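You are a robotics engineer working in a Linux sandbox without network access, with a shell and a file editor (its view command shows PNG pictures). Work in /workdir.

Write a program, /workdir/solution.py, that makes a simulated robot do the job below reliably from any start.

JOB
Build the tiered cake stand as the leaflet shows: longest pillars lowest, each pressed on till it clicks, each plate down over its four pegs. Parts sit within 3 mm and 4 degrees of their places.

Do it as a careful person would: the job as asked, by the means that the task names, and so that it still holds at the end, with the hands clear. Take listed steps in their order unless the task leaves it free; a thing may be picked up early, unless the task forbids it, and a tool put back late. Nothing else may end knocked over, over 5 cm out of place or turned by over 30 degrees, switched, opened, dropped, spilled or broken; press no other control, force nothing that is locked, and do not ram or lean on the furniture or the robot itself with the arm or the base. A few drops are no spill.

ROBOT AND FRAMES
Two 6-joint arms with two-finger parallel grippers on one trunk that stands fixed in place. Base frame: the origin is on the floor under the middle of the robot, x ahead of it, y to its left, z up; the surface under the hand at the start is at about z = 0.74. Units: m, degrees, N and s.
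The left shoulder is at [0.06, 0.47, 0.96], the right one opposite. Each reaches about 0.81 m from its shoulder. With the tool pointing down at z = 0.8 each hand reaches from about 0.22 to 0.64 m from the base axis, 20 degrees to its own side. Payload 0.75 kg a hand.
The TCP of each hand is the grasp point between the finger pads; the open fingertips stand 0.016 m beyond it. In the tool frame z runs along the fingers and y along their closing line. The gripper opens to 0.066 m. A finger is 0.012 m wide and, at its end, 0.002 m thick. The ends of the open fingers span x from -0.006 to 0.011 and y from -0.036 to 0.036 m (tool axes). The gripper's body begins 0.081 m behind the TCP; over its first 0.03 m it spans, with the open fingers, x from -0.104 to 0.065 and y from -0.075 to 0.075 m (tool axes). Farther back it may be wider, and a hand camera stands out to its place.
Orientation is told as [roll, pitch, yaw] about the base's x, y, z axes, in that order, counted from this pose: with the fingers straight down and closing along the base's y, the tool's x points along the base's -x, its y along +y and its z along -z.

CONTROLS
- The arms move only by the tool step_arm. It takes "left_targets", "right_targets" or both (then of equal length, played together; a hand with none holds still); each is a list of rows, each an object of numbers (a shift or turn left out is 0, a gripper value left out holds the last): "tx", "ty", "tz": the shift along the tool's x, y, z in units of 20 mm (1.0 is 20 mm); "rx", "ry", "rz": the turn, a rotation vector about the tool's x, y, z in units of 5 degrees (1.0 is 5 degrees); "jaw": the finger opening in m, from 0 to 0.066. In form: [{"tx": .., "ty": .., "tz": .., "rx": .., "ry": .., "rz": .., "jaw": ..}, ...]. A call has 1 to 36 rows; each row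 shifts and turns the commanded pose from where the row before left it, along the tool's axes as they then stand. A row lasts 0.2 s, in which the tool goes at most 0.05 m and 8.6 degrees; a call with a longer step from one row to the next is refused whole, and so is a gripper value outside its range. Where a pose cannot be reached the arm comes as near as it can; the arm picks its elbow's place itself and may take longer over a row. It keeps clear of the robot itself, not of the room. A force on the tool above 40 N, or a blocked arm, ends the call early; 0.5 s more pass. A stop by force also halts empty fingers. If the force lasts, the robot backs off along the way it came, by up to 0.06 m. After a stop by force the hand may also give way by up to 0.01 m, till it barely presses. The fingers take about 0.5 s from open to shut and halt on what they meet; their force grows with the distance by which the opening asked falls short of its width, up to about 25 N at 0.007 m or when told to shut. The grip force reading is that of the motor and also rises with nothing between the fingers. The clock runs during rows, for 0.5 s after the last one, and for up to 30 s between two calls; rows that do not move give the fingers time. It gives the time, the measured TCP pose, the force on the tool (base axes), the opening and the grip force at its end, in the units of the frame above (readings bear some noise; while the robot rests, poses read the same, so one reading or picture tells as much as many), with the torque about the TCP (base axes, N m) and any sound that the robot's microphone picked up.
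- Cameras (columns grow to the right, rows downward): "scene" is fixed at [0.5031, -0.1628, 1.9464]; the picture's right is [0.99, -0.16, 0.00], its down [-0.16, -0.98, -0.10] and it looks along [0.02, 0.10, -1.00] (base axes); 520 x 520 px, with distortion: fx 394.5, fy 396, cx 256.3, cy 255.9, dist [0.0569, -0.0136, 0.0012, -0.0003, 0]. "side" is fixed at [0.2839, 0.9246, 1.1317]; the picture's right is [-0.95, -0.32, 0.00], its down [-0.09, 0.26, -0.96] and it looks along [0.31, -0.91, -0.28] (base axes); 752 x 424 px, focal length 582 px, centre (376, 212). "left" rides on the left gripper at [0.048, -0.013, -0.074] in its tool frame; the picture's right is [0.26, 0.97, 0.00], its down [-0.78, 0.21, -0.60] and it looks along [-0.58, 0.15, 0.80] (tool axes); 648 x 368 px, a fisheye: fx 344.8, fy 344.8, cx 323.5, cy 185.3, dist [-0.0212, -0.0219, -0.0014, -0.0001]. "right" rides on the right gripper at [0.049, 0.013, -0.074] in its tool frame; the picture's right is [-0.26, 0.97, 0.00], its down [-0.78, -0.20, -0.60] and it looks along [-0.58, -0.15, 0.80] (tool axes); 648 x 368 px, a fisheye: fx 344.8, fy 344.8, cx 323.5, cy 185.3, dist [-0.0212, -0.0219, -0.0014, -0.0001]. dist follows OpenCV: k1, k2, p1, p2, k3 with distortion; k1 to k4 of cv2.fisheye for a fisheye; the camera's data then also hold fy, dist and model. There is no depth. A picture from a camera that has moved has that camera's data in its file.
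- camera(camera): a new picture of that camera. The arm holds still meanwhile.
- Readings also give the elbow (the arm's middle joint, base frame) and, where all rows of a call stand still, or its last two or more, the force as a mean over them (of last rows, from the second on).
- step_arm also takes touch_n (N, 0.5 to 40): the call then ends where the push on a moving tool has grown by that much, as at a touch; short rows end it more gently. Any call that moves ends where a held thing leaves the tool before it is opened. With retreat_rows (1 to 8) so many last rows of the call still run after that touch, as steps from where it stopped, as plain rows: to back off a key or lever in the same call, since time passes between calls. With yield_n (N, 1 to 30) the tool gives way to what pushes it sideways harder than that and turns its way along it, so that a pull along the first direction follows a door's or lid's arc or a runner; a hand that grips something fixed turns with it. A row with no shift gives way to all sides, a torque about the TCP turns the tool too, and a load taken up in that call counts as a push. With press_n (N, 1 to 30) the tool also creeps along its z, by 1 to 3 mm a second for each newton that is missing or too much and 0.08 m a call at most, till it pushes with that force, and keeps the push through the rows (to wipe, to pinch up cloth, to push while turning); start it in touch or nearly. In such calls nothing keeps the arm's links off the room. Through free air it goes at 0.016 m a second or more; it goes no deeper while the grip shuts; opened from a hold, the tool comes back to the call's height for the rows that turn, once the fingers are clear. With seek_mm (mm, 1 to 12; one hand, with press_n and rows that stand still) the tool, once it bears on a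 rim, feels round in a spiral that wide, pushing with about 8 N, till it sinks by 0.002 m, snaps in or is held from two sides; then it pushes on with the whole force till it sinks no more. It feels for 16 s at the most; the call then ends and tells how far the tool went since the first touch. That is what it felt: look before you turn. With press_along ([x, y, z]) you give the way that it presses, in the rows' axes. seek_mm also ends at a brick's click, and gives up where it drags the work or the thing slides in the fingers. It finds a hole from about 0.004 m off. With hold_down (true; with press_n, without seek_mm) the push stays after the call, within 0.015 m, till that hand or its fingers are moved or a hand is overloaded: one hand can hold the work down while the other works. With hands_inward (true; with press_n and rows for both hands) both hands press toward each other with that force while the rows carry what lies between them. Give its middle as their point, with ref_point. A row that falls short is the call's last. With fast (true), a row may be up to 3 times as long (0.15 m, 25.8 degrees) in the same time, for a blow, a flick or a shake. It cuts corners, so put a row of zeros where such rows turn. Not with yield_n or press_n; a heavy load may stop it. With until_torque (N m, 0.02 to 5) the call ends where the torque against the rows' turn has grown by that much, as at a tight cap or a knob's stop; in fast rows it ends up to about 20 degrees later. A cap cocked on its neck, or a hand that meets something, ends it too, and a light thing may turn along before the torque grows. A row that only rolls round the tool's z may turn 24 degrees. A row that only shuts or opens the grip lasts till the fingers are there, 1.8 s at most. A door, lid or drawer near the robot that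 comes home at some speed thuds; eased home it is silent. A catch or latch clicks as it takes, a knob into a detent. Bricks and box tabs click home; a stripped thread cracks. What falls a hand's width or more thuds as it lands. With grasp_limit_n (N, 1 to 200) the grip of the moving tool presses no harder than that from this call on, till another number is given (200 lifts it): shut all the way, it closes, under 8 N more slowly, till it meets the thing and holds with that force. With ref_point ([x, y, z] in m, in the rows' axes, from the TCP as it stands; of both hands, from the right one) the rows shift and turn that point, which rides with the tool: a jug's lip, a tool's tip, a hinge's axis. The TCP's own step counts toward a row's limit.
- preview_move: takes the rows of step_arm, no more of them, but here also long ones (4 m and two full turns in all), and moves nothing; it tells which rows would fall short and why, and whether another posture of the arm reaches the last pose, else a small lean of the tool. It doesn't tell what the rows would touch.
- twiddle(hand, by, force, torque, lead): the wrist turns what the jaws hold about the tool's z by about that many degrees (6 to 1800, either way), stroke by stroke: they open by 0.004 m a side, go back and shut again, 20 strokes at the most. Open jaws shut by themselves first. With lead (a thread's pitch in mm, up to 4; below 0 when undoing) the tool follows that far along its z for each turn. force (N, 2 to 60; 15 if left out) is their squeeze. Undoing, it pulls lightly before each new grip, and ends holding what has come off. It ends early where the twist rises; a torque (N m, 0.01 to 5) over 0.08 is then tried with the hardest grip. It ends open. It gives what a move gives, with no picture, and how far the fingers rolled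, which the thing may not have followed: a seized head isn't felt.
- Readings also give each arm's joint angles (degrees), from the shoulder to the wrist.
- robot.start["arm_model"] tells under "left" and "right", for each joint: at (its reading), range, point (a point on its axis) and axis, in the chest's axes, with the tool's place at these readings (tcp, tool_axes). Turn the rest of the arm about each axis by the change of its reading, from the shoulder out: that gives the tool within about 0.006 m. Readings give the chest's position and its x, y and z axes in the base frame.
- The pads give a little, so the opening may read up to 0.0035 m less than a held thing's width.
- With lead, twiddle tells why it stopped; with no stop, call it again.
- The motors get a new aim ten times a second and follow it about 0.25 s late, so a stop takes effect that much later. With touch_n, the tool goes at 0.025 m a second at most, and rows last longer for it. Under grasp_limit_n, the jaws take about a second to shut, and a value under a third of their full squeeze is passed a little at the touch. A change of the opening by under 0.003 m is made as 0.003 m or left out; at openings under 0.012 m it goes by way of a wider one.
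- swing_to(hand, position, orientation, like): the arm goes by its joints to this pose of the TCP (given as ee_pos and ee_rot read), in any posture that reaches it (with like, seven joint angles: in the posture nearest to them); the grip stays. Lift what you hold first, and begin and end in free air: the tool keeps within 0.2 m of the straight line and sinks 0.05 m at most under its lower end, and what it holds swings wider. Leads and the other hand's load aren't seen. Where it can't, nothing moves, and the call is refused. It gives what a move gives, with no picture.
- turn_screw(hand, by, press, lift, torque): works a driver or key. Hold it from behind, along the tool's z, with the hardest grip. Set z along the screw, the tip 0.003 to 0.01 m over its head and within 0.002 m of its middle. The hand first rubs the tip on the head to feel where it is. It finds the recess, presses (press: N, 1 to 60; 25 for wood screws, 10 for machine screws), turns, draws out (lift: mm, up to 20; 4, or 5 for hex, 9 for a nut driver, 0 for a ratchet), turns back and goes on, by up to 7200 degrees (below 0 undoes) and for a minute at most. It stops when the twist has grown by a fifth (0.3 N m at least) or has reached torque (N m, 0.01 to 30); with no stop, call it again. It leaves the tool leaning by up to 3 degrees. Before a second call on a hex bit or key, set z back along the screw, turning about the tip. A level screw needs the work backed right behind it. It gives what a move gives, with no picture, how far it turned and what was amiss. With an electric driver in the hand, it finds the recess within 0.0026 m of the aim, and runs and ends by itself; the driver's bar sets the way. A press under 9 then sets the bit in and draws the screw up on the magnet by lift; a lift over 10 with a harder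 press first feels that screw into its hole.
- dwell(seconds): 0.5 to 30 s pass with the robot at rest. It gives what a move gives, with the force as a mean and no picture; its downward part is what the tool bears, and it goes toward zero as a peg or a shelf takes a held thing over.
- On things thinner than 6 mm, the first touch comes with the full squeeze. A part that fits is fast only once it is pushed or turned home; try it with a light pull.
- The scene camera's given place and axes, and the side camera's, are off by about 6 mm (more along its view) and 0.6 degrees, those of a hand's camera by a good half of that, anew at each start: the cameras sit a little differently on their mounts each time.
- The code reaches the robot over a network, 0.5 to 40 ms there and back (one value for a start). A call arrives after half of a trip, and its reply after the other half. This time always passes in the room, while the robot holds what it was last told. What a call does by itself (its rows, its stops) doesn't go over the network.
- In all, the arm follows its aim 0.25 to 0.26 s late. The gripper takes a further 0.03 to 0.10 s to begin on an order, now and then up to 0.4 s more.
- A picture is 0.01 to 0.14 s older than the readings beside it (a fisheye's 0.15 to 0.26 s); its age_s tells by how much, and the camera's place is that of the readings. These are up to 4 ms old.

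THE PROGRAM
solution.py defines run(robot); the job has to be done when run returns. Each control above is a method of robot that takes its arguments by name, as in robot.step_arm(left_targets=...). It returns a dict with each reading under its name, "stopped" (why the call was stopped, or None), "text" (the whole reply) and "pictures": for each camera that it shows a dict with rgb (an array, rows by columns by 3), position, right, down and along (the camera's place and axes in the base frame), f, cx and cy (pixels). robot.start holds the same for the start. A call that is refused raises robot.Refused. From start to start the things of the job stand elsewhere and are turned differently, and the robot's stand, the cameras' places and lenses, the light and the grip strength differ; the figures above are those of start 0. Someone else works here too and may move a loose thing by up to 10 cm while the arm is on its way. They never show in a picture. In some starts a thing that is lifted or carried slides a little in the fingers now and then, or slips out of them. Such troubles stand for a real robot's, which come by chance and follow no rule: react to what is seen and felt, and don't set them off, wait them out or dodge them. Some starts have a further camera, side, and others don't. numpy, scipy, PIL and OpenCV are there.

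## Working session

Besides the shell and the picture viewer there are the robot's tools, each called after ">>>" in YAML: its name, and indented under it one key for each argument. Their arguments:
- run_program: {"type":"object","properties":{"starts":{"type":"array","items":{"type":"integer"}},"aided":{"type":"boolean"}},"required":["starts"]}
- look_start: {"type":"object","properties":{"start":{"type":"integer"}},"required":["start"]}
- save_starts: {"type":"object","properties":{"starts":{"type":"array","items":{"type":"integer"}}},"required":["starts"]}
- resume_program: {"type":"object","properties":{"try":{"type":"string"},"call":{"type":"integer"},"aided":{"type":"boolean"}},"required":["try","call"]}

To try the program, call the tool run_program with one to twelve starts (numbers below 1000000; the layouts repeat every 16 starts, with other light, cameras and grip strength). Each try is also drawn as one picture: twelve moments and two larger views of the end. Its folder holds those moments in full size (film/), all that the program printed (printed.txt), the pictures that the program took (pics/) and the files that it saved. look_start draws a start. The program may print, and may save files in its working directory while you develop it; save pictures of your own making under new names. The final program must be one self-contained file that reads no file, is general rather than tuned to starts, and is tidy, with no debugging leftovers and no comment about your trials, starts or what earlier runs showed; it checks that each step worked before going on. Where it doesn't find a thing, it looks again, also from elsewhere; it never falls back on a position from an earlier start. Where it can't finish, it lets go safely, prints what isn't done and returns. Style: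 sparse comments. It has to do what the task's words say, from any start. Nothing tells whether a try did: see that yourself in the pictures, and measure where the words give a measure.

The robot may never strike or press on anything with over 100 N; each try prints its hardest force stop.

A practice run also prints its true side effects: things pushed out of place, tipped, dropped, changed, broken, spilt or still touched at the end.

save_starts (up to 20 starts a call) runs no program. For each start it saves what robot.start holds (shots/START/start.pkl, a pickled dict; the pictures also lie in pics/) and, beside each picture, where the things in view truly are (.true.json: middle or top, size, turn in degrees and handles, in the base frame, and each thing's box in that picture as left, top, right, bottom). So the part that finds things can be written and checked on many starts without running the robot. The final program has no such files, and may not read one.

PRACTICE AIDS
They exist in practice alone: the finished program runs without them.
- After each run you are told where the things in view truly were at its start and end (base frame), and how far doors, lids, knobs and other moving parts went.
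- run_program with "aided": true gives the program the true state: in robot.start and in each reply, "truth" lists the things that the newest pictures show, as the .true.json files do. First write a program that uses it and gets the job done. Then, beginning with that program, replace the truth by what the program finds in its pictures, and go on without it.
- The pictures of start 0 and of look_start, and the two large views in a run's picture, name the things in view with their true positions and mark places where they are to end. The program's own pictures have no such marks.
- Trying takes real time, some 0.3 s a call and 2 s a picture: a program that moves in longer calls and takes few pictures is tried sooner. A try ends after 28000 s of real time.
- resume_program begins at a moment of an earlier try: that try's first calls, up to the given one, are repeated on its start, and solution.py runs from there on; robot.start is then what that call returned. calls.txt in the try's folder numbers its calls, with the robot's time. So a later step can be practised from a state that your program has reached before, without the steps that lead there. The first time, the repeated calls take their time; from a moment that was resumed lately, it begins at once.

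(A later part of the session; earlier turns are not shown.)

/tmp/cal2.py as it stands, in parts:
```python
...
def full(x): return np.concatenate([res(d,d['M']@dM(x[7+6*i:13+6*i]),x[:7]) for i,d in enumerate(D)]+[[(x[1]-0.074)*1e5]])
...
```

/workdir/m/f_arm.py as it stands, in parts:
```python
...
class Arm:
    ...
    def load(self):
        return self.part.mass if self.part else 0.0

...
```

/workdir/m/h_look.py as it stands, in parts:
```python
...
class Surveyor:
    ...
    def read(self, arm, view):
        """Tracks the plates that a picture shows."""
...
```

```bash
cd /workdir && cat > t/drift2.py <<'E'
exec(open('/workdir/t/dbg.py').read())
names=['base','large','medium cake','small']
H={}
for a in sys.argv[1:]:
  for d in sorted(glob.glob('/workdir/runs/%s*'%a)):
    L=pickle.load(open(d+'/log.pkl','rb')); C=L['calls']
    def cens(n):
        for m in range(n,max(n-8,0),-1):
            tr=C[m-1]['r'].get('truth') or []
            t=[[t['centre'] for t in tr if k in t['name']] for k in names]
            yield [np.array(x[0][:2]) if x else np.full(2,np.nan) for x in t]
    seen={}
    snaps=[s for s in L['snaps'] if s['kind']=='step']
    marks=[(sum(p['placed']+len(p['filled']) for p in s['plates']),s['n']) for s in snaps]+[(16,len(C))]
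    for prog,n in marks:
        if prog in seen or prog<6: continue
        seen[prog]=1
        P=np.array(next(cens(n))); D=np.diff(P,axis=0)*1e3; D[np.abs(D).max(1)>6]=np.nan
        H.setdefault(prog,[]).append(D)
import warnings; warnings.simplefilter('ignore')
for p in sorted(H):
    D=np.array(H[p]); print(p,np.isfinite(D[:,:,0]).sum(0),np.nanmean(D,0).round(2).tolist(),'sd',np.nanstd(D,0).round(1).tolist())
E
python3 t/drift2.py 022 023 024 031
```

```text
6 [20  0  0] [[-0.25, -0.15], [nan, nan], [nan, nan]] sd [[0.5, 0.6], [nan, nan], [nan, nan]]
7 [20  0  0] [[-0.15, -0.5], [nan, nan], [nan, nan]] sd [[0.5, 0.5], [nan, nan], [nan, nan]]
8 [20  0  0] [[-0.25, -0.65], [nan, nan], [nan, nan]] sd [[0.4, 0.5], [nan, nan], [nan, nan]]
9 [20  0  0] [[-0.05, -0.7], [nan, nan], [nan, nan]] sd [[0.4, 0.5], [nan, nan], [nan, nan]]
10 [20  0  0] [[-0.2, -0.65], [nan, nan], [nan, nan]] sd [[0.5, 0.5], [nan, nan], [nan, nan]]
11 [20 20  0] [[-0.2, -0.45], [0.0, 0.65], [nan, nan]] sd [[0.4, 0.7], [0.7, 0.6], [nan, nan]]
12 [20 20  0] [[-0.5, 0.15], [-0.25, 0.4], [nan, nan]] sd [[0.5, 0.8], [0.4, 0.5], [nan, nan]]
13 [20 20  0] [[-0.65, 0.2], [-0.3, 0.25], [nan, nan]] sd [[0.5, 0.7], [0.6, 0.5], [nan, nan]]
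14 [20 20  0] [[-0.55, 0.4], [-0.35, 0.2], [nan, nan]] sd [[0.5, 0.5], [0.6, 0.5], [nan, nan]]
15 [20 20  0] [[-0.6, 0.25], [-0.25, 0.55], [nan, nan]] sd [[0.5, 0.6], [0.5, 0.5], [nan, nan]]
16 [20 20 20] [[-0.65, 0.45], [-0.45, 0.5], [-0.35, 0.3]] sd [[0.5, 0.6], [0.6, 0.6], [0.5, 0.6]]
```

```bash
cd /workdir && sed -n '/STEP 239/,/STEP 3/p' runs/031_start48/log.txt | cut -c1-150 | head -70; cat t/hang.py; grep -n "def fit_hanging" -A32 m/d_track.py m/e_pillars.py | cut -d- -f3- | cut -c1-170
```

```text
STEP 239 clock 520.4 cpu 46
  OFF 240 right [-0.6  1.1 -1.3  0.2  1.5 -1. ] [ 0.528 -0.05   0.874]
  track 241 True (0, (34), 36, (0), 0, (7.2)) doubt 0.2 slack [ 0.3  0.1 -0.7]
take right plate cost 0.4 [ 0.597 -0.359  0.754] angle 20 0.044 
  track 243 True (1, (46), 46, (3), 3, (2.1)) doubt 0.3 slack [-0.1  0.  -0. ]
    miss 245 [-0.4  0.6  1.2] 0.4
    miss 245 [-0.4  0.6  1.2] 0.4
    miss 246 [0.4 0.5 1.2] 0.1
    miss 246 [0.4 0.5 1.2] 0.1
    miss 247 [-0.9  0.3 -0.5] 0.2
    miss 247 [-0.9  0.3 -0.5] 0.2
  closed 0.0189
  up [0.   0.   0.11]
  hang 250 True 0.66 [-0.5  0.6  0.5] [0.1 0.3 0.5]
  hang 253 False 0.02 [0.  0.1 1.2] [0.1 0.  0. ]
    miss 256 [ 0.3  0.2 12.8] 0.2
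    miss 257 [ 1.5  0.9 12. ] 0.7
   press h 12.0  0.0189
   press h 12.0  0.0189
  hang 263 False 0.00 [0. 0. 0.] [-0.  0. -0.]
    miss 264 [-0.2  0.3 12.2] 0.5
    miss 265 [ 1.1  1.2 12. ] 1.0
   press h 11.9  0.0189
   press h 11.9  0.0189
  hang 271 False 0.00 [0. 0. 0.] [-0.  0.  0.]
    miss 274 [-0.3  0.1 12. ] 0.5
    miss 275 [ 0.2  0.4 12. ] 0.5
   press h 11.8  0.0189
   press h 11.9  0.0189
  hang 281 False 0.00 [0. 0. 0.] [-0. -0. -0.]
    miss 287 [ 0.5 -0.5 11.8] 0.6
    miss 288 [ 1.3  0.1 11.6] 0.4
   press h 11.4  0.0189
   press h 11.4  0.0189
  hang 294 False 0.00 [ 0. -0. -0.] [-0.  0. -0.]
    miss 304 [-1.3 -0.5 19.5] 0.3
    miss 305 [ 1.4  1.  19.1] 1.1
   press h 18.5  0.0189
   press h 18.4  0.0189
  hang 311 False 0.00 [0. 0. 0.] [ 0.  0. -0.]
    miss 317 [ 0.9 -0.9 17.7] 0.7
    miss 318 [ 2.6 -0.5  9.8] 1.0
   press h 9.8  0.0189
   press h 9.7  0.0189
  hang 324 True 0.51 [-0.2 -0.1 -7.4] [-0.7  0.1  0.2]
    miss 332 [0.8 0.1 9.2] 0.4
    miss 333 [1.1 0.6 8.2] 0.5
    miss 334 [1.4 0.4 2.9] 0.4
    miss 335 [1.5 0.9 2. ] 0.7
   press h 2.0  0.0189
   press h 2.0  0.0189
  track 342 True (1, (61), 61, (8), 8, (1.4)) doubt 0.3 slack [0.1 0.1 0. ]
 view right gain 11.8 of 16 [ 41.  33.  62.   2.  74. -22.]
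  plate lies [-0.6 -1.2 -1.2] [-0.8 -0.8 -1.6 -1.6] 1.9
STEP 342 clock 649.6 cpu 49
exec(open('/workdir/t/dbg.py').read())
ims=[]
def case(run,L,n):
    side=list(L['calls'][n-1]['r']['pictures'])[0]
    m=max(i for i in range(n) if L['calls'][i]['name']=='step_arm' and side+'_targets' in L['calls'][i]['args'] and L['calls'][i]['args'][side+'_targets'][-1]['jaw']>0)+2
    k=max(t['n'] for t in L['snaps'] if t['n']<m and t['kind']=='look')+1
    b,arm,v=relook(run,L,k); plate=b.world.spare[0]
    b.link.readings=L['calls'][m-1]['r']; arm.grip(plate); arm.jaw=0
    b.link.readings=[c['r'] for c in L['calls'][:n] if c['name']!='camera'][-1]
    p=pic(run,L,n); b.link.robot.camera=lambda camera:dict(pictures={camera:p})
    v=arm.picture(); b.tracker.begin(v); plate.M=arm.carried
    return b,arm,plate,v
show=[a for a in sys.argv[1:] if ':' in a]
for d in sorted(glob.glob('/workdir/runs/02[0-9]_*')+glob.glob('/workdir/runs/019_*')):
    for l in open(d+'/log.txt'):
        w=l.split()
        if w[:1]!=['hang']: continue
        run,L=openrun(d.split('/')[-1]); n=int(w[1]); tag='%s:%d'%(run,n)
        if show and tag not in show: continue
        b,arm,plate,v=case(run,L,n); M0=plate.M; s=fit_hanging(plate,v); D=inverse(M0)@plate.M
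        t=[t for t in L['calls'][n-1]['r'].get('truth',[]) if ('','large','medium cake','small')[plate.level] in t['name']][0]
        rim,c=rim_marks(v,plate,solids([]),4); sp,sc=spot_marks(v,plate,solids([]),4)
        print(tag,plate.level,'%.2f'%s,len(rim.targets),c,len(sp.targets)//2,sc,((plate.M-M0)[:3,3]*1e3).round(1),np.degrees(turn_between(M0,plate.M)).round(1),'tilt %.1f'%np.degrees(np.arccos(plate.M[2,2])),t['tilt'],'err',((plate.M[:3,3]-[*t['centre'][:2],t['foot_top_z'][0]+0.005])*1e3).round(1))
        if show:
            im=draw(v,b)
            for mk,col in ((rim,(0,0,255)),(sp,(255,0,255))):
                P=v.project(apply(plate.M,mk.points)); Q=P+mk.normals*(mk.targets-(P*mk.normals).sum(1))[:,None]
                for a in Q: cv2.circle(im,tuple(a.round().astype(int).tolist()),1,col,-1)
            ims.append(im)
if ims: sheet(ims,2)
m/e_pillars.py:95:def fit_hanging(plate, view):
    """Fits a plate whose knob may have slid and turned between the pads."""
    def find(view, reach):
        (rim, count), (spots, spot_count) = (marks(view, plate, solids([]), reach) for marks in (rim_marks, spot_marks))
        return joined([rim._replace(sigmas=1.5 * rim.sigmas), spots]), count + 2 * spot_count

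    z = plate.M[:3, 2]
    x = unit(np.cross(view.tool[:3, 1], z))
    pivot = pose(np.stack([x, np.cross(z, x), z], 1), apply(plate.M, 0.01 * UP))
    return fit_part(plate, [view], find, pivot, [0.0015, 0.0005, 0.003, *rad([0.3, 1.2, 1.5])], (14, 8, 5, 4))


def edge_field(view, spread):
    """Strength and way of the sharp colour edges, as the cosine and sine of twice their normal's angle."""
    slopes = np.array([np.gradient(image) for image in (view.red, view.green, view.blue)])
    yy, xx, xy = (slopes[:, 0] ** 2).sum(0), (slopes[:, 1] ** 2).sum(0), slopes.prod(1).sum(0)
    scale = cv2.dilate(xx + yy, np.ones((3, 3))) + 16
    return [np.pad((cv2.GaussianBlur(image, (0, 0), spread) - 0.7 * cv2.GaussianBlur(image, (0, 0), 6))[1:-1, 1:-1], 1)
            for image in ((xx - yy) / scale, 2 * xy / scale)]


def arc_points(view, M, arcs, step=0.0):
    """Points on arcs (radius, height, half angle, count) round M's z, centred on the side facing the camera."""
    facing = np.arctan2(*apply(inverse(M), view.eye)[1::-1]) + step
    return apply(M, np.vstack([ring(radius, 1, z, facing + angle) for radius, z, half, count in arcs
                               for angle in rad(np.linspace(-half, half, count))]))


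def arc_scores(view, field, M, arcs, shifts):
    """How well arcs lie along edges under each shift."""
    points = arc_points(view, M, arcs)
    tx, ty = unit(view.project(arc_points(view, M, arcs, 0.01)) - view.project(points)).T
    pixels = view.project(points + shifts[:, None])
```

```bash
cd /workdir && cat m/d_track.py | sed -n 1,175p; sed -n 1,94p m/e_pillars.py
```

```text
# ---------------------------------------------------------------- calibration and tracking

def soft_weights(errors, sigmas):
    return 1 / (sigmas ** 2 + 0.5 * errors ** 2)


class Tracker:
    """An iterated Kalman filter over each arm's errors and the plates' poses.

    An arm's state is its joint offsets, its sag per N m, its camera's mounting error and the small
    error left over in its latest picture.
    """
    OFFSET, SAG, MOUNT, SLACK, ARM = slice(0, 6), slice(6, 12), slice(12, 18), slice(18, 24), 24
    SLACK_SIGMA = np.r_[[0.0005] * 3, [rad(0.12)] * 3]

    def __init__(self, mounts):
        self.mounts = mounts
        self.plates = [Plate(level) for level in range(4)]
        arm = np.r_[rad([2, 1.5, 1.5, 3, 3, 3]), rad([1e-3, 0.08, 0.15, 0.3, 0.3, 1e-3]),
                    0.0025, 0.0025, 0.004, rad([0.5] * 3), self.SLACK_SIGMA]
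        self.P = np.diag(np.r_[arm, arm, np.ones(24), 0.5] ** 2)
        self.x = np.zeros(len(self.P))

    def _arm(self, side):
        first = self.ARM * (side == "left")
        return np.arange(first, first + self.ARM)

    def _plate(self, plate):
        return 2 * self.ARM + 6 * plate.level + np.arange(6)

    def _reset(self, where, values, sigmas):
        self.x[where], self.P[where], self.P[:, where] = values, 0, 0
        self.P[where, where] = np.square(sigmas)

    def _place(self, plate):
        x = self.x[self._plate(plate)]
        plate.M = pose(spin([x[3], x[4], 0]) @ rot(2, x[5]), x[:3])
        while plate.seat is not None:
            self.plates[plate.level - 1].M = plate.M @ inverse(plate.seat)
            plate = self.plates[plate.level - 1]

    def expect(self, plate, M, across, height, tilt, turn, on=None):
        """Sets a plate's pose and how sure it is, if need be against another plate that it stands on."""
        where = self._plate(plate)
        self._reset(where, np.r_[M[:3, 3], -M[1, 2], M[0, 2], np.arctan2(M[1, 0], M[0, 0])],
                    [across, across, height, tilt, tilt, turn])
        if on:
            tie = np.eye(len(self.x))
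            tie[where, self._plate(on)] = 1
            self.P = tie @ self.P @ tie.T
        self._place(plate)

    def loosen(self, plate, across, turn):
        where = self._plate(plate)[[0, 1, 5]]
        self.P[where, where] += np.square([across, across, turn])

    def joint_error(self, side, q, load=0.0):
        x = self.x[self._arm(side)]
        return x[self.OFFSET] + x[self.SAG] * weight_torques(side, q, load)

    def slack(self, side, M, sign=1):
        slack = sign * self.x[self._arm(side)][self.SLACK]
        return pose(spin(slack[3:]) @ M[:3, :3], M[:3, 3] + slack[:3])

    def mount(self, side):
        error = self.x[self._arm(side)][self.MOUNT]
        return self.mounts[side] @ pose(spin(error[3:]), error[:3])

    def _aim(self, view):
        """Sets the view's pose from the state and gives its twists for that arm's state."""
        tool, axes, points = chain(view.side, view.q + self.joint_error(view.side, view.q, view.load))
        view.tool = self.slack(view.side, tool)
        view.M = view.tool @ self.mount(view.side)
        joints = twists(axes, points)
        return np.hstack([joints, joints * weight_torques(view.side, view.q, view.load),
                          free_twists(view.M[:3, :3].T, view.eye), free_twists(np.eye(3), tool[:3, 3])])

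    def _relative(self, view, plate):
        """The plate's twist against the camera for each state."""
        self._place(plate)
        T = np.zeros((6, len(self.x)))
        T[:, self._arm(view.side)] = -self._aim(view)
        T[:, self._plate(plate)] = free_twists(np.eye(3), plate.M[:3, 3])
        return T

    def doubt(self, view, plate, point=np.zeros(3)):
        """How uncertain the place of a point of the plate is, sideways and against the camera."""
        T = self._relative(view, plate)
        shift = np.hstack([np.eye(3), np.cross(apply(plate.M, point), np.eye(3))])[:2] @ T
        return np.sqrt(np.trace(shift @ self.P @ shift.T))

    def begin(self, view):
        arm = self._arm(view.side)
        self._reset(arm[self.SLACK], 0, self.SLACK_SIGMA)
        self._aim(view)
        doubt = np.sqrt(self.P[arm[self.MOUNT], arm[self.MOUNT]][:3].sum())
        view.hide_fingers(view.tool, view.jaw, 5 + 4000 * doubt)

    def _settle(self, view, plate, marks, prior, stiffness):
        for _ in range(2):
            T = self._relative(view, plate)
            errors, slopes = view.misses(marks, plate.M)
            J = slopes @ T
            J[:, -1] = marks.swell
            errors = errors + marks.swell * self.x[-1]
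            w = soft_weights(errors, marks.sigmas)
            A = stiffness + J.T @ (J * w[:, None])
            self.x = self.x - np.linalg.solve(A, stiffness @ (self.x - prior) + J.T @ (w * errors))
        self._relative(view, plate)
        return A, np.abs(view.misses(marks, plate.M)[0] + marks.swell * self.x[-1])

    def _fit(self, view, plate, others, guess):
        prior, stiffness = self.x.copy(), np.linalg.inv(self.P)
        if guess is not None:
            middle = Marks(np.zeros((2, 3)), np.eye(2), view.project(guess), np.ones(2), np.zeros(2))
            errors, slopes = view.misses(middle, plate.M)
            J = slopes @ self._relative(view, plate)
            self.x = self.x - self.P @ J.T @ np.linalg.solve(J @ self.P @ J.T + np.eye(2), errors)
            self._settle(view, plate, middle, prior, stiffness)
        pixels = int(1.5 * self.doubt(view, plate) * view.focal[0] / norm(view.eye - plate.M[:3, 3]))
        reaches = (10, 6, 5, 4) if guess is not None else (min(max(pixels, 6), 18), 6, 5, 4)
        for reach in reaches:
            blockers = np.vstack([others, solids(plate.pillars())])
            if reach == 5 and spots_of(plate) and not plate.turn_known:
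                turn = self._plate(plate)[5]
                self.x[turn] = prior[turn] = self.x[turn] + best_turn(view, plate, blockers)
                self._place(plate)
            rim, rim_count = rim_marks(view, plate, blockers, reach)
            if len(rim.targets) < 18 and guess is not None:
                return False
            spots, spot_count = spot_marks(view, plate, blockers, reach + 2) if reach <= 5 else (no_marks(), 0)
            posts = post_marks(view, plate, others, reach) if reach <= 5 else no_marks()
            A, errors = self._settle(view, plate, joined([rim, posts, spots]), prior, stiffness)
        on_rim = (errors[:len(rim.targets)] < 0.5 + rim.sigmas).sum()
        on_spot = (errors[len(errors) - len(spots.targets):].reshape(-1, 2).max(1) < 3.5 * spots.sigmas[::2]).sum()
        surprise = (self.x - prior) @ stiffness @ (self.x - prior)
        view.note = (plate.level, on_rim, rim_count, on_spot, spot_count, round(surprise, 1))  # DEV
        view.marks = getattr(view, "marks", {}); view.marks[plate.level] = (rim, spots)  # DEV
        found = (on_rim + 3) / (rim_count + 5) + (on_spot + 0.5) / (spot_count + 1)
        if found < 1.15 or surprise > 40 or (on_spot < 2 and spots_of(plate) and not plate.turn_known):
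            return False
        self.P = np.linalg.inv(A)
        plate.turn_known = True
        return True

    def track(self, view, plate, others):
        """Refines the state from one plate. None: it is hardly in view. False: it is not there."""
        self._reset([-1], 0, [0.5])
        doubt, to = self.doubt(view, plate), view.eye - plate.M[:3, 3]
        shown = view.sees(apply(plate.M, ring(plate.shape.white, 32)), np.vstack([others, solids(plate.pillars())]))
        plain = shown.mean() > 0.22
        if not (plain or norm(to) < 0.16) or norm(to) > 0.5 or to[2] < 0.45 * norm(to):
            return None
        discs = find_discs(view, plate.shape, plate.M[2, 3], plate.M[:3, 3], min(3 * doubt + 0.01, 0.16), 2) if plain else []
        guesses = [None] * int(doubt < 0.004) + [point for _, point in discs]
        prior = self.x.copy()
        for guess in guesses:
            if self._fit(view, plate, others, guess):
                break
            self.x = prior.copy()
            self._relative(view, plate)
        else:
            return False if plain else None
        for other in self.plates:
            self._place(other)
        return True


# ---------------------------------------------------------------- finding pillars

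def outline_points(view, cylinders):
    """Points of a pillar's outline, with their pixels and outward normals."""
    M = along(cylinders[0, 3:6], cylinders[0, :3])
    eye = apply(inverse(M), view.eye)
    points, tangents = [], []
    for row in cylinders[1:]:
        bottom = (row[:3] - M[:3, 3]) @ M[:3, 2]
        count = int(np.clip(row[7] * view.focal[0] / norm(row[:3] - view.eye), 8, 40))
        for z in (bottom, bottom + row[6]):
            points.append(ring(row[7], count, z))
            tangents.append(ring(1, count, phase=np.pi / 2))
    heights = np.arange(0.014, cylinders[0, 6] - 0.008, 0.005)
    for sign in (1, -1):
        angle = np.arctan2(eye[1], eye[0]) + sign * np.arccos(min(1, SHAFT / np.hypot(eye[0], eye[1])))
        points.append(ring(SHAFT, 1, phase=angle) + heights[:, None] * UP)
        tangents.append(np.tile(UP, (len(heights), 1)))
    points, tangents = apply(M, np.vstack(points)), np.vstack(tangents) @ M[:3, :3].T
    pixels = view.project(points)
    normals = unit(view.project(points + 1e-4 * tangents) - pixels)[:, ::-1] * [1, -1]
    ahead, behind = (np.isfinite(cylinder_hits(view.eye, view.rays(pixels + step * normals), cylinders))
                     for step in (0.3, -0.3))
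    edge = ahead != behind
    return points[edge], pixels[edge], (normals * np.where(ahead, -1, 1)[:, None])[edge]


def edge_marks(view, pillar, others, reach):
    """Where the pillar's gold ends, and how many such points should show."""
    own = pillar.cylinders()
    points, pixels, normals = outline_points(view, own)
    beside = view.rays(pixels + 3 * normals)
    good = np.isinf(cylinder_hits(view.eye, beside, np.vstack([own, others])))
    good &= cylinder_hits(view.eye, view.rays(pixels), others) > norm(points - view.eye, axis=1)
    good &= view.shows(pixels) & view.shows(pixels + 3 * normals)
    points, pixels, normals = points[good], pixels[good], normals[good]
    if not len(points):
        return no_marks(), 0
    gold = np.clip(view.profiles(view.gold, pixels, normals, reach + 4), 0, 0.55)
    colour = np.stack([view.profiles(image, pixels, normals, reach + 4) for image in (view.red, view.green, view.blue)])
    drop = (gold[:, :-6] + gold[:, 1:-5] - gold[:, 5:-1] - gold[:, 6:]) / 2
    steps = np.arange(-reach - 1, reach + 2)
    contrast = norm(colour[..., 2:-4] - colour[..., 4:-2], axis=0)
    merit = np.maximum(drop, 0) * np.sqrt(contrast) * np.exp(-0.5 * (steps / reach) ** 2)
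    rows, rough = np.arange(len(points)), merit.argmax(1)
    at, height, inside = peak(contrast * (np.abs(steps - steps[rough][:, None]) <= 2))
    good = inside & (np.abs(at - rough) < 1.6) & (drop[rows, rough] > 0.13) & (height > 8)
    targets = (pixels * normals).sum(1) + at - reach - 1
    return Marks(apply(inverse(pillar.M), points[good]), normals[good], targets[good], np.full(good.sum(), 0.7),
                 np.ones(good.sum())), len(points)


def post_marks(view, plate, others, reach):
    """The outlines of the pillars that stand on a plate, as marks of the plate."""
    marks, pillars = [], plate.pillars()
    for pillar in pillars:
        own, _ = edge_marks(view, pillar, np.vstack([others, solids(p for p in pillars if p is not pillar)]), reach)
        marks.append(own._replace(points=apply(inverse(plate.M) @ pillar.M, own.points), sigmas=2 * own.sigmas,
                                  swell=0 * own.swell))
    return joined(marks)


def fit_part(part, views, find, pivot, sigmas, reaches):
    """Moves a part onto the marks that find gives; sigmas tell how freely it shifts and turns in the pivot's axes.

    Gives the share of the marks that were found.
    """
    T, first = free_twists(pivot[:3, :3].T, pivot[:3, 3]), inverse(pivot) @ part.M
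    x, stiffness = np.zeros(6), np.diag(1 / np.square(sigmas))
    for reach in reaches:
        found = [find(view, reach) for view in views]
        for _ in range(2):
            A, b, near = stiffness.copy(), stiffness @ x, 0
            for view, (marks, _) in zip(views, found):
                errors, slopes = view.misses(marks, part.M)
                J, w = slopes @ T, 0.3 * soft_weights(errors, marks.sigmas * reach / 3)
                A, b = A + J.T @ (J * w[:, None]), b + J.T @ (w * errors)
                near += (np.abs(errors) < 0.8 + marks.sigmas).sum()
            x = x - np.linalg.solve(A, b)
            part.M = pivot @ pose(spin(x[3:]), x[:3]) @ first
    return near / (sum(count for _, count in found) + 10)


def fit_loose(pillar, views, others, reaches=(8, 5, 3), height=0.003):
    if pillar.standing:
        pillar.M, sigmas = pose(p=pillar.M[:3, 3]), [0.005, 0.005, height, 0.003, 0.003, 1e-4]
    else:
        pillar.M, sigmas = along(pillar.M[:3, 2], pillar.M[:3, 3]), [0.005, height, 0.007, 23 * height, 0.15, 1e-4]
    return fit_part(pillar, views, lambda view, reach: edge_marks(view, pillar, others, reach),
                    pose(pillar.M[:3, :3], pillar.middle), sigmas, reaches)
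```

```bash
cd /workdir && sed -i "s#sorted(glob.glob('/workdir/runs/02\[0-9\]_\*')+glob.glob('/workdir/runs/019_\*'))#sorted(glob.glob('/workdir/runs/'+os.environ.get('R','0[23][0-9]')+'_*'))#" t/hang.py && R=031 python3 t/hang.py 031_start48:250 031_start48:253 031_start48:324 031_start62:$(grep "hang" runs/031_start62/log.txt | sed -n 7p | awk '{print $2}') ; grep -n "hang" runs/031_start62/log.txt runs/031_start51/log.txt | cut -c1-140
```

```text
031_start48:250 1 0.66 29 31 2 3 [-0.5  0.6  0.5] [0.1 0.3 0.5] tilt 0.2 0 err [1.6 2.4 3.6]
031_start48:253 1 0.02 1 31 0 2 [0.  0.1 2. ] [0.1 0.  0. ] tilt 0.8 0 err [ 1.4  2.3 15.6]
031_start48:324 1 0.00 0 31 0 2 [0. 0. 0.] [-0.  0. -0.] tilt 0.7 2 err [ 1.6  2.6 13.1]
031_start62:487 3 0.54 39 49 1 3 [ 0.9 -1.9 -2.5] [ 0.2 -0.  -0.4] tilt 0.2 0 err [ 2.7 -1.9 -2.8]
runs/031_start62/log.txt:173:  hang 190 True 0.74 [ 0.2  0.1 -0. ] [ 0.1 -0.1 -0.4]
runs/031_start62/log.txt:174:  hang 193 True 0.72 [-0.2 -0.1 -0. ] [0.1 0.1 0.4]
runs/031_start62/log.txt:294:  hang 343 True 0.76 [ 0.3 -0.3 -0.4] [ 0.3 -0.  -0.5]
runs/031_start62/log.txt:295:  hang 346 True 0.76 [-0.1 -0.3  0.6] [-0.1  0.1  0.4]
runs/031_start62/log.txt:410:  hang 471 True 0.54 [0.2 0.1 0.5] [ 0.2 -0.   0.5]
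runs/031_start62/log.txt:413:  hang 474 True 0.60 [ 1.1 -1.7 -3.4] [ 0.2  0.  -0.5]
runs/031_start62/log.txt:419:  hang 487 True 0.57 [-0.1 -0.2  0.4] [-0.3  0.1 -0.4]
runs/031_start62/log.txt:425:  hang 500 True 0.58 [ 0.   0.1 -0. ] [-0.6  0.1 -0.2]
runs/031_start62/log.txt:431:  hang 510 True 0.53 [ 0.1  0.  -0.2] [-0.3  0.1  0.1]
runs/031_start62/log.txt:437:  hang 519 True 0.64 [-0.1 -0.1  0.1] [-0.3  0.  -0.1]
runs/031_start62/log.txt:442:  hang 532 True 0.62 [0.1 0.1 0.3] [-0.1  0.1  0.1]
runs/031_start62/log.txt:448:  hang 543 True 0.58 [-0.1  0.1 -0.1] [-0.3  0.  -0. ]
runs/031_start62/log.txt:453:  hang 556 True 0.61 [ 0.1 -0.3 -0.2] [-0.2  0.  -0. ]
runs/031_start51/log.txt:144:  hang 149 True 0.77 [-0.5 -0.3 -0.2] [ 0.1 -0.   0.2]
runs/031_start51/log.txt:147:  hang 152 True 0.74 [-0.1  0.  -0.1] [ 0.3 -0.3 -0.3]
runs/031_start51/log.txt:153:  hang 167 True 0.76 [-0.3 -0.2  0.3] [-0.2  0.3  0. ]
runs/031_start51/log.txt:159:  hang 181 True 0.73 [-0.3 -0.2  0.5] [-0.1  0.3  0. ]
runs/031_start51/log.txt:164:  hang 190 True 0.73 [ 0.1  0.1 -0.3] [ 0.1 -0.1  0.2]
runs/031_start51/log.txt:169:  hang 202 True 0.74 [0.  0.2 0. ] [-0.   0.1 -0. ]
runs/031_start51/log.txt:174:  hang 216 True 0.74 [-0.2 -0.4  0.1] [-0.1  0.1 -0. ]
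runs/031_start51/log.txt:333:  hang 406 True 0.79 [-0.3 -0.4  0.4] [0.  0.1 0.1]
runs/031_start51/log.txt:334:  hang 409 True 0.84 [-0.7  0.7 -0.1] [ 0.1 -0.1  0.2]
runs/031_start51/log.txt:457:  hang 554 True 0.66 [-1.2  0.2 -0.7] [-0.2 -0.   0. ]
runs/031_start51/log.txt:460:  hang 557 True 0.83 [-1.3 -0.4  0.6] [0.4 0.1 0.2]
```

View /workdir/v/a.png

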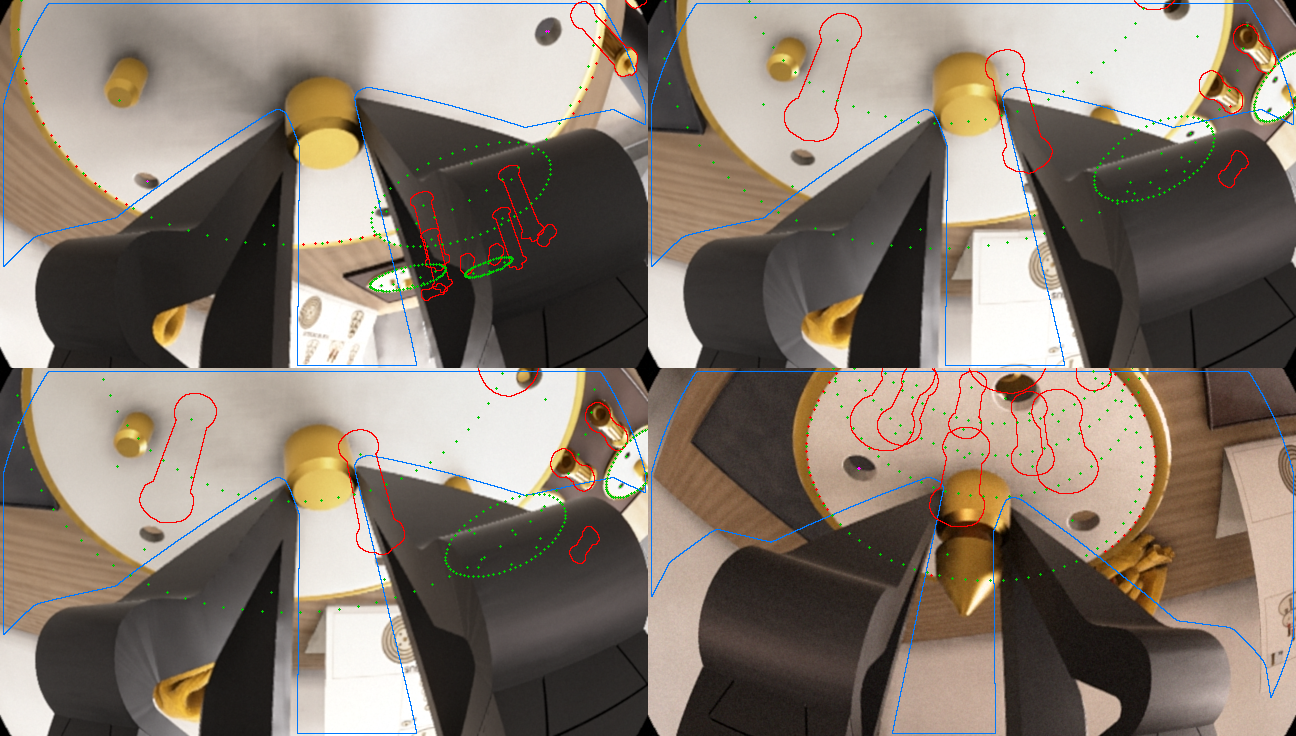

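```bash
cd /workdir && wc -l m/*.py && cat m/a_geom.py m/b_parts.py
```

```text
   194 m/a_geom.py
    79 m/b_parts.py
   276 m/c_view.py
   168 m/d_track.py
   247 m/e_pillars.py
   231 m/f_arm.py
   368 m/g_plan.py
    32 m/g_table.py
   237 m/h_look.py
   396 m/i_job.py
    41 m/z_dev.py
  2269 total
"""Builds the tiered cake stand.

The hand cameras track the plates, which also calibrates the soft arms as they work. Each part is
looked at again just before it is taken, and each step is checked before the next one begins.
"""
import contextlib
import functools
import itertools
from collections import Counter, namedtuple

import cv2
import numpy as np
from scipy import ndimage
from scipy.spatial.transform import Rotation

rad = np.radians
norm = np.linalg.norm
UP = np.array([0.0, 0.0, 1.0])
DOWN_POSE = np.diag([-1.0, 1.0, -1.0])
TABLE = 0.740


class Trouble(Exception):
    """A step did not work."""


# ---------------------------------------------------------------- geometry

def rot(axis, angle):
    c, s = np.cos(angle), np.sin(angle)
    i, j = (axis + 1) % 3, (axis + 2) % 3
    R = np.eye(3)
    R[i, i], R[j, j], R[j, i], R[i, j] = c, c, s, -s
    return R


def spin(vector):
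    return cv2.Rodrigues(np.array(vector, float))[0]


def turn_between(A, B):
    """The rotation vector that takes pose A to pose B, in A's axes."""
    return Rotation.from_matrix(A[:3, :3].T @ B[:3, :3]).as_rotvec()


def pose(R=None, p=(0, 0, 0)):
    M = np.eye(4)
    M[:3, 3] = p
    if R is not None:
        M[:3, :3] = R
    return M


def inverse(M):
    return pose(M[:3, :3].T, -M[:3, :3].T @ M[:3, 3])


def moved(M, shift):
    return pose(M[:3, :3], M[:3, 3] + shift)


def apply(M, points):
    return np.asarray(points) @ M[:3, :3].T + M[:3, 3]


def unit(v):
    return v / (norm(v, axis=-1, keepdims=True) + 1e-12)


def ring(radius, count, z=0.0, phase=0.0):
    a = phase + np.arange(count) * 2 * np.pi / count
    return np.stack([radius * np.cos(a), radius * np.sin(a), np.full(count, z)], 1)


def thinned(points, step):
    return points[np.unique((points / step).round(), axis=0, return_index=True)[1]]


def along(axis, p):
    """A pose at p whose z is the given axis."""
    z = unit(np.asarray(axis, float))
    x = unit(np.cross([0, 1, 0] if abs(z[2]) > 0.7 else UP, z))
    return pose(np.stack([x, np.cross(z, x), z], 1), p)


def twists(axes, points):
    axes = np.asarray(axes, float)
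    return np.hstack([np.cross(points, axes), axes]).T


def free_twists(axes, point):
    """Three shifts along and three turns about the given axes."""
    return np.hstack([np.vstack([axes.T, np.zeros((3, 3))]), twists(axes, point)])


def cylinder_gaps(points, cylinders):
    """Signed distances, points by cylinders (rows of foot, axis, length, radius)."""
    foot, axis, length, radius = cylinders[:, :3], cylinders[:, 3:6], cylinders[:, 6], cylinders[:, 7]
    h = points @ axis.T - (foot * axis).sum(1)
    square = (points ** 2).sum(1)[:, None] - 2 * points @ foot.T + (foot ** 2).sum(1)
    out = np.sqrt(np.maximum(square - h * h, 0)) - radius
    past = np.maximum(-h, h - length)
    return np.hypot(np.maximum(out, 0), np.maximum(past, 0)) + np.minimum(np.maximum(out, past), 0)


def cylinder_hits(eye, rays, cylinders):
    """How far each ray goes before it meets a cylinder."""
    if not len(cylinders):
        return np.full(len(rays), np.inf)
    offset, axis = eye - cylinders[:, :3], cylinders[:, 3:6]
    h, dh = (offset * axis).sum(1), rays @ axis.T + 1e-9
    a, b = np.maximum(1 - dh * dh, 1e-9), rays @ offset.T - h * dh
    root = b * b - a * ((offset ** 2).sum(1) - h * h - cylinders[:, 7] ** 2)
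    half = np.sqrt(np.maximum(root, 0))
    ends = -h / dh, (cylinders[:, 6] - h) / dh
    near = np.maximum((-b - half) / a, np.minimum(*ends))
    far = np.minimum((-b + half) / a, np.maximum(*ends))
    return np.where((root > 0) & (near < far) & (near > 0), near, np.inf).min(1)


# ---------------------------------------------------------------- the arms' build

UPPER_ARM, ELBOW_BEND, FOREARM, HAND = 0.30583, rad(11.21), 0.3, 0.1998
JOINT_LOW = rad([-172, -101, 24, -172, -102, -172])
JOINT_HIGH = rad([172, 67, 175, 172, 123, 172])
SIDES = {"right": 1, "left": -1}


def shoulder(side):
    return np.array([0.06, -0.47 * SIDES[side], 0.96])


def chain(side, q):
    """The tool's pose, and each joint's axis and a point on it."""
    s, top = SIDES[side], shoulder(side)
    upper = rot(2, s * q[0]) @ rot(1, q[1])
    elbow = top + upper @ [np.sin(ELBOW_BEND), 0, np.cos(ELBOW_BEND)] * UPPER_ARM
    fore = upper @ rot(1, q[2])
    wrist = elbow + fore[:, 2] * FOREARM
    rolled = fore @ rot(2, s * q[3])
    hand = rolled @ rot(1, q[4]) @ rot(2, s * q[5])
    axes = np.array([s * UP, upper[:, 1], upper[:, 1], s * fore[:, 2], rolled[:, 1], s * hand[:, 2]])
    return pose(hand, wrist + hand[:, 2] * HAND), axes, np.array([top, top, elbow, wrist, wrist, wrist])


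def forward(side, q):
    return chain(side, q)[0]


def postures(side, M):
    """The joint angles that give a tool pose, one set for each flip of the wrist."""
    s = SIDES[side]
    w = M[:3, 3] - M[:3, 2] * HAND - shoulder(side)
    c = (w @ w - UPPER_ARM ** 2 - FOREARM ** 2) / (2 * UPPER_ARM * FOREARM)
    if abs(c) > 1:
        return []
    bend, yaw = np.arccos(c), np.arctan2(w[1], w[0])
    lean = np.arctan2(np.hypot(w[0], w[1]), w[2]) - np.arctan2(FOREARM * np.sin(bend), UPPER_ARM + FOREARM * c)
    W = (rot(2, yaw) @ rot(1, lean + bend)).T @ M[:3, :3]
    return [np.array([s * yaw, lean - ELBOW_BEND, bend + ELBOW_BEND, s * np.arctan2(k * W[1, 2], k * W[0, 2]),
                      k * np.arccos(np.clip(W[2, 2], -1, 1)), s * np.arctan2(k * W[2, 1], -k * W[2, 0])])
            for k in (1, -1)]


def weight_torques(side, q, load=0.0):
    M, axes, points = chain(side, q)
    top, elbow, wrist = points[1:4]
    masses = [(0.8, 0.3 * top + 0.7 * elbow), (0.73, 0.4 * elbow + 0.6 * wrist),
              (0.72, apply(M, [-0.01, 0, -0.13])), (load, M[:3, 3])]
    torques = np.zeros(6)
    for last, (mass, centre) in zip((2, 3, 6, 6), masses):
        lever = centre - points[:last]
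        torques[:last] += 9.81 * mass * (lever[:, 0] * axes[:last, 1] - lever[:, 1] * axes[:last, 0])
    return torques


def tool_axes(heading, tilt, roll):
    """Fingers tilted from straight down toward a heading; with roll 0 the camera is underneath."""
    return rot(2, heading) @ rot(1, -tilt) @ DOWN_POSE @ rot(2, roll)


def heading_of(M):
    return np.arctan2(M[1, 2], M[0, 2])


FINGER_X = 0.0034


def finger_hulls(jaw):
    """Corners of each finger's wedge and knuckle, in the tool's axes."""
    wedge = [(0.005, 0, 0.002, 0.016), (0.0185, 0.001, 0.023, -0.043)]
    knuckle = wedge[1:] + [(0.026, 0.004, 0.024, -0.049), (0.028, 0.004, 0.024, -0.057), (0.021, 0.003, 0.028, -0.075)]
    return [np.array([(FINGER_X + sx * x, sy * (jaw / 2 + y), z) for x, *ys, z in part for sx in (1, -1) for y in ys])
            for part in (wedge, knuckle) for sy in (1, -1)]


# ---------------------------------------------------------------- the parts

PEG_RADIUS, PEG_HEIGHT, KNOB_RADIUS, KNOB_HEIGHT, COLLAR, SHAFT = 0.0045, 0.010, 0.009, 0.017, 0.012, 0.0088
PILLAR_NAMES = "long", "medium", "short"
PILLAR_BODY = 0.074, 0.060, 0.046
Shape = namedtuple("Shape", "name radius white thickness holes pegs knob")
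SHAPES = (Shape("base", 0.120, 0.1158, 0.018, 0, 0.072, 0),
          Shape("large plate", 0.098, 0.0938, 0.005, 0.072, 0.054, KNOB_HEIGHT),
          Shape("medium plate", 0.078, 0.0738, 0.005, 0.054, 0.036, KNOB_HEIGHT),
          Shape("small plate", 0.058, 0.0538, 0.005, 0.036, 0, 0.039))


def upright(M, pieces):
    """Cylinder rows for pieces (x, y, bottom, top, radius) of a part at pose M."""
    pieces = np.array(pieces, float)
    return np.column_stack([apply(M, pieces[:, :3]), np.tile(M[:3, 2], (len(pieces), 1)),
                            pieces[:, 3] - pieces[:, 2], pieces[:, 4]])


class Pillar:
    """Its pose lies in the middle of its foot, with z toward its peg."""

    def __init__(self, tier, M):
        self.tier, self.M, self.mass, self.moves = tier, M, 0.02, 0
        self.rivals = []

    @property
    def body(self):
        return PILLAR_BODY[self.tier]

    @property
    def middle(self):
        return apply(self.M, UP * self.body / 2)

    @property
    def standing(self):
        return abs(self.M[2, 2]) > 0.7

    def cylinders(self, M=None):
        top = self.body
        return upright(self.M if M is None else M,
                       [(0, 0, 0, top - 0.001, SHAFT), (0, 0, 0, 0.003, COLLAR),
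                        (0, 0, top - 0.0035, top - 0.0006, COLLAR - 0.0002), (0, 0, top - 0.001, top + 0.0062, 0.0037)])


class Plate:
    """Its pose lies in the middle of its top face; holes lie on its axes, pegs between them."""

    def __init__(self, level):
        self.level, self.shape, self.M = level, SHAPES[level], None
        self.mass = 15 * self.shape.radius ** 2
        self.holes = ring(self.shape.holes, 4 if self.shape.holes else 0)
        self.pegs = ring(self.shape.pegs, 4 if self.shape.pegs else 0, phase=np.pi / 4)
        self.filled = set()
        self.placed, self.seat = level == 0, None
        self.turn_known = self.unsettled = False

    def pillars(self):
        return [Pillar(self.level, self.M @ pose(p=self.pegs[i])) for i in sorted(self.filled)]

    def cylinders(self, M=None):
        shape = self.shape
        pieces = [(0, 0, -shape.thickness, 0, shape.radius)]
        pieces += [(x, y, 0, PEG_HEIGHT, PEG_RADIUS) for x, y, _ in self.pegs]
        pieces += [(0, 0, 0, shape.knob, KNOB_RADIUS)] if shape.knob else []
        return upright(self.M if M is None else M, pieces)


def floor_at(plates, points):
    """The height of whatever a pillar at each of these points would lie on."""
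    heights = [np.where(norm(points[..., :2] - plate.M[:2, 3], axis=-1) < plate.shape.radius, plate.M[2, 3], 0)
               for plate in plates]
    return np.maximum(np.max(heights, 0), TABLE + 0.005)


def solids(things):
    return np.vstack([np.zeros((0, 8))] + [thing.cylinders() for thing in things])
```

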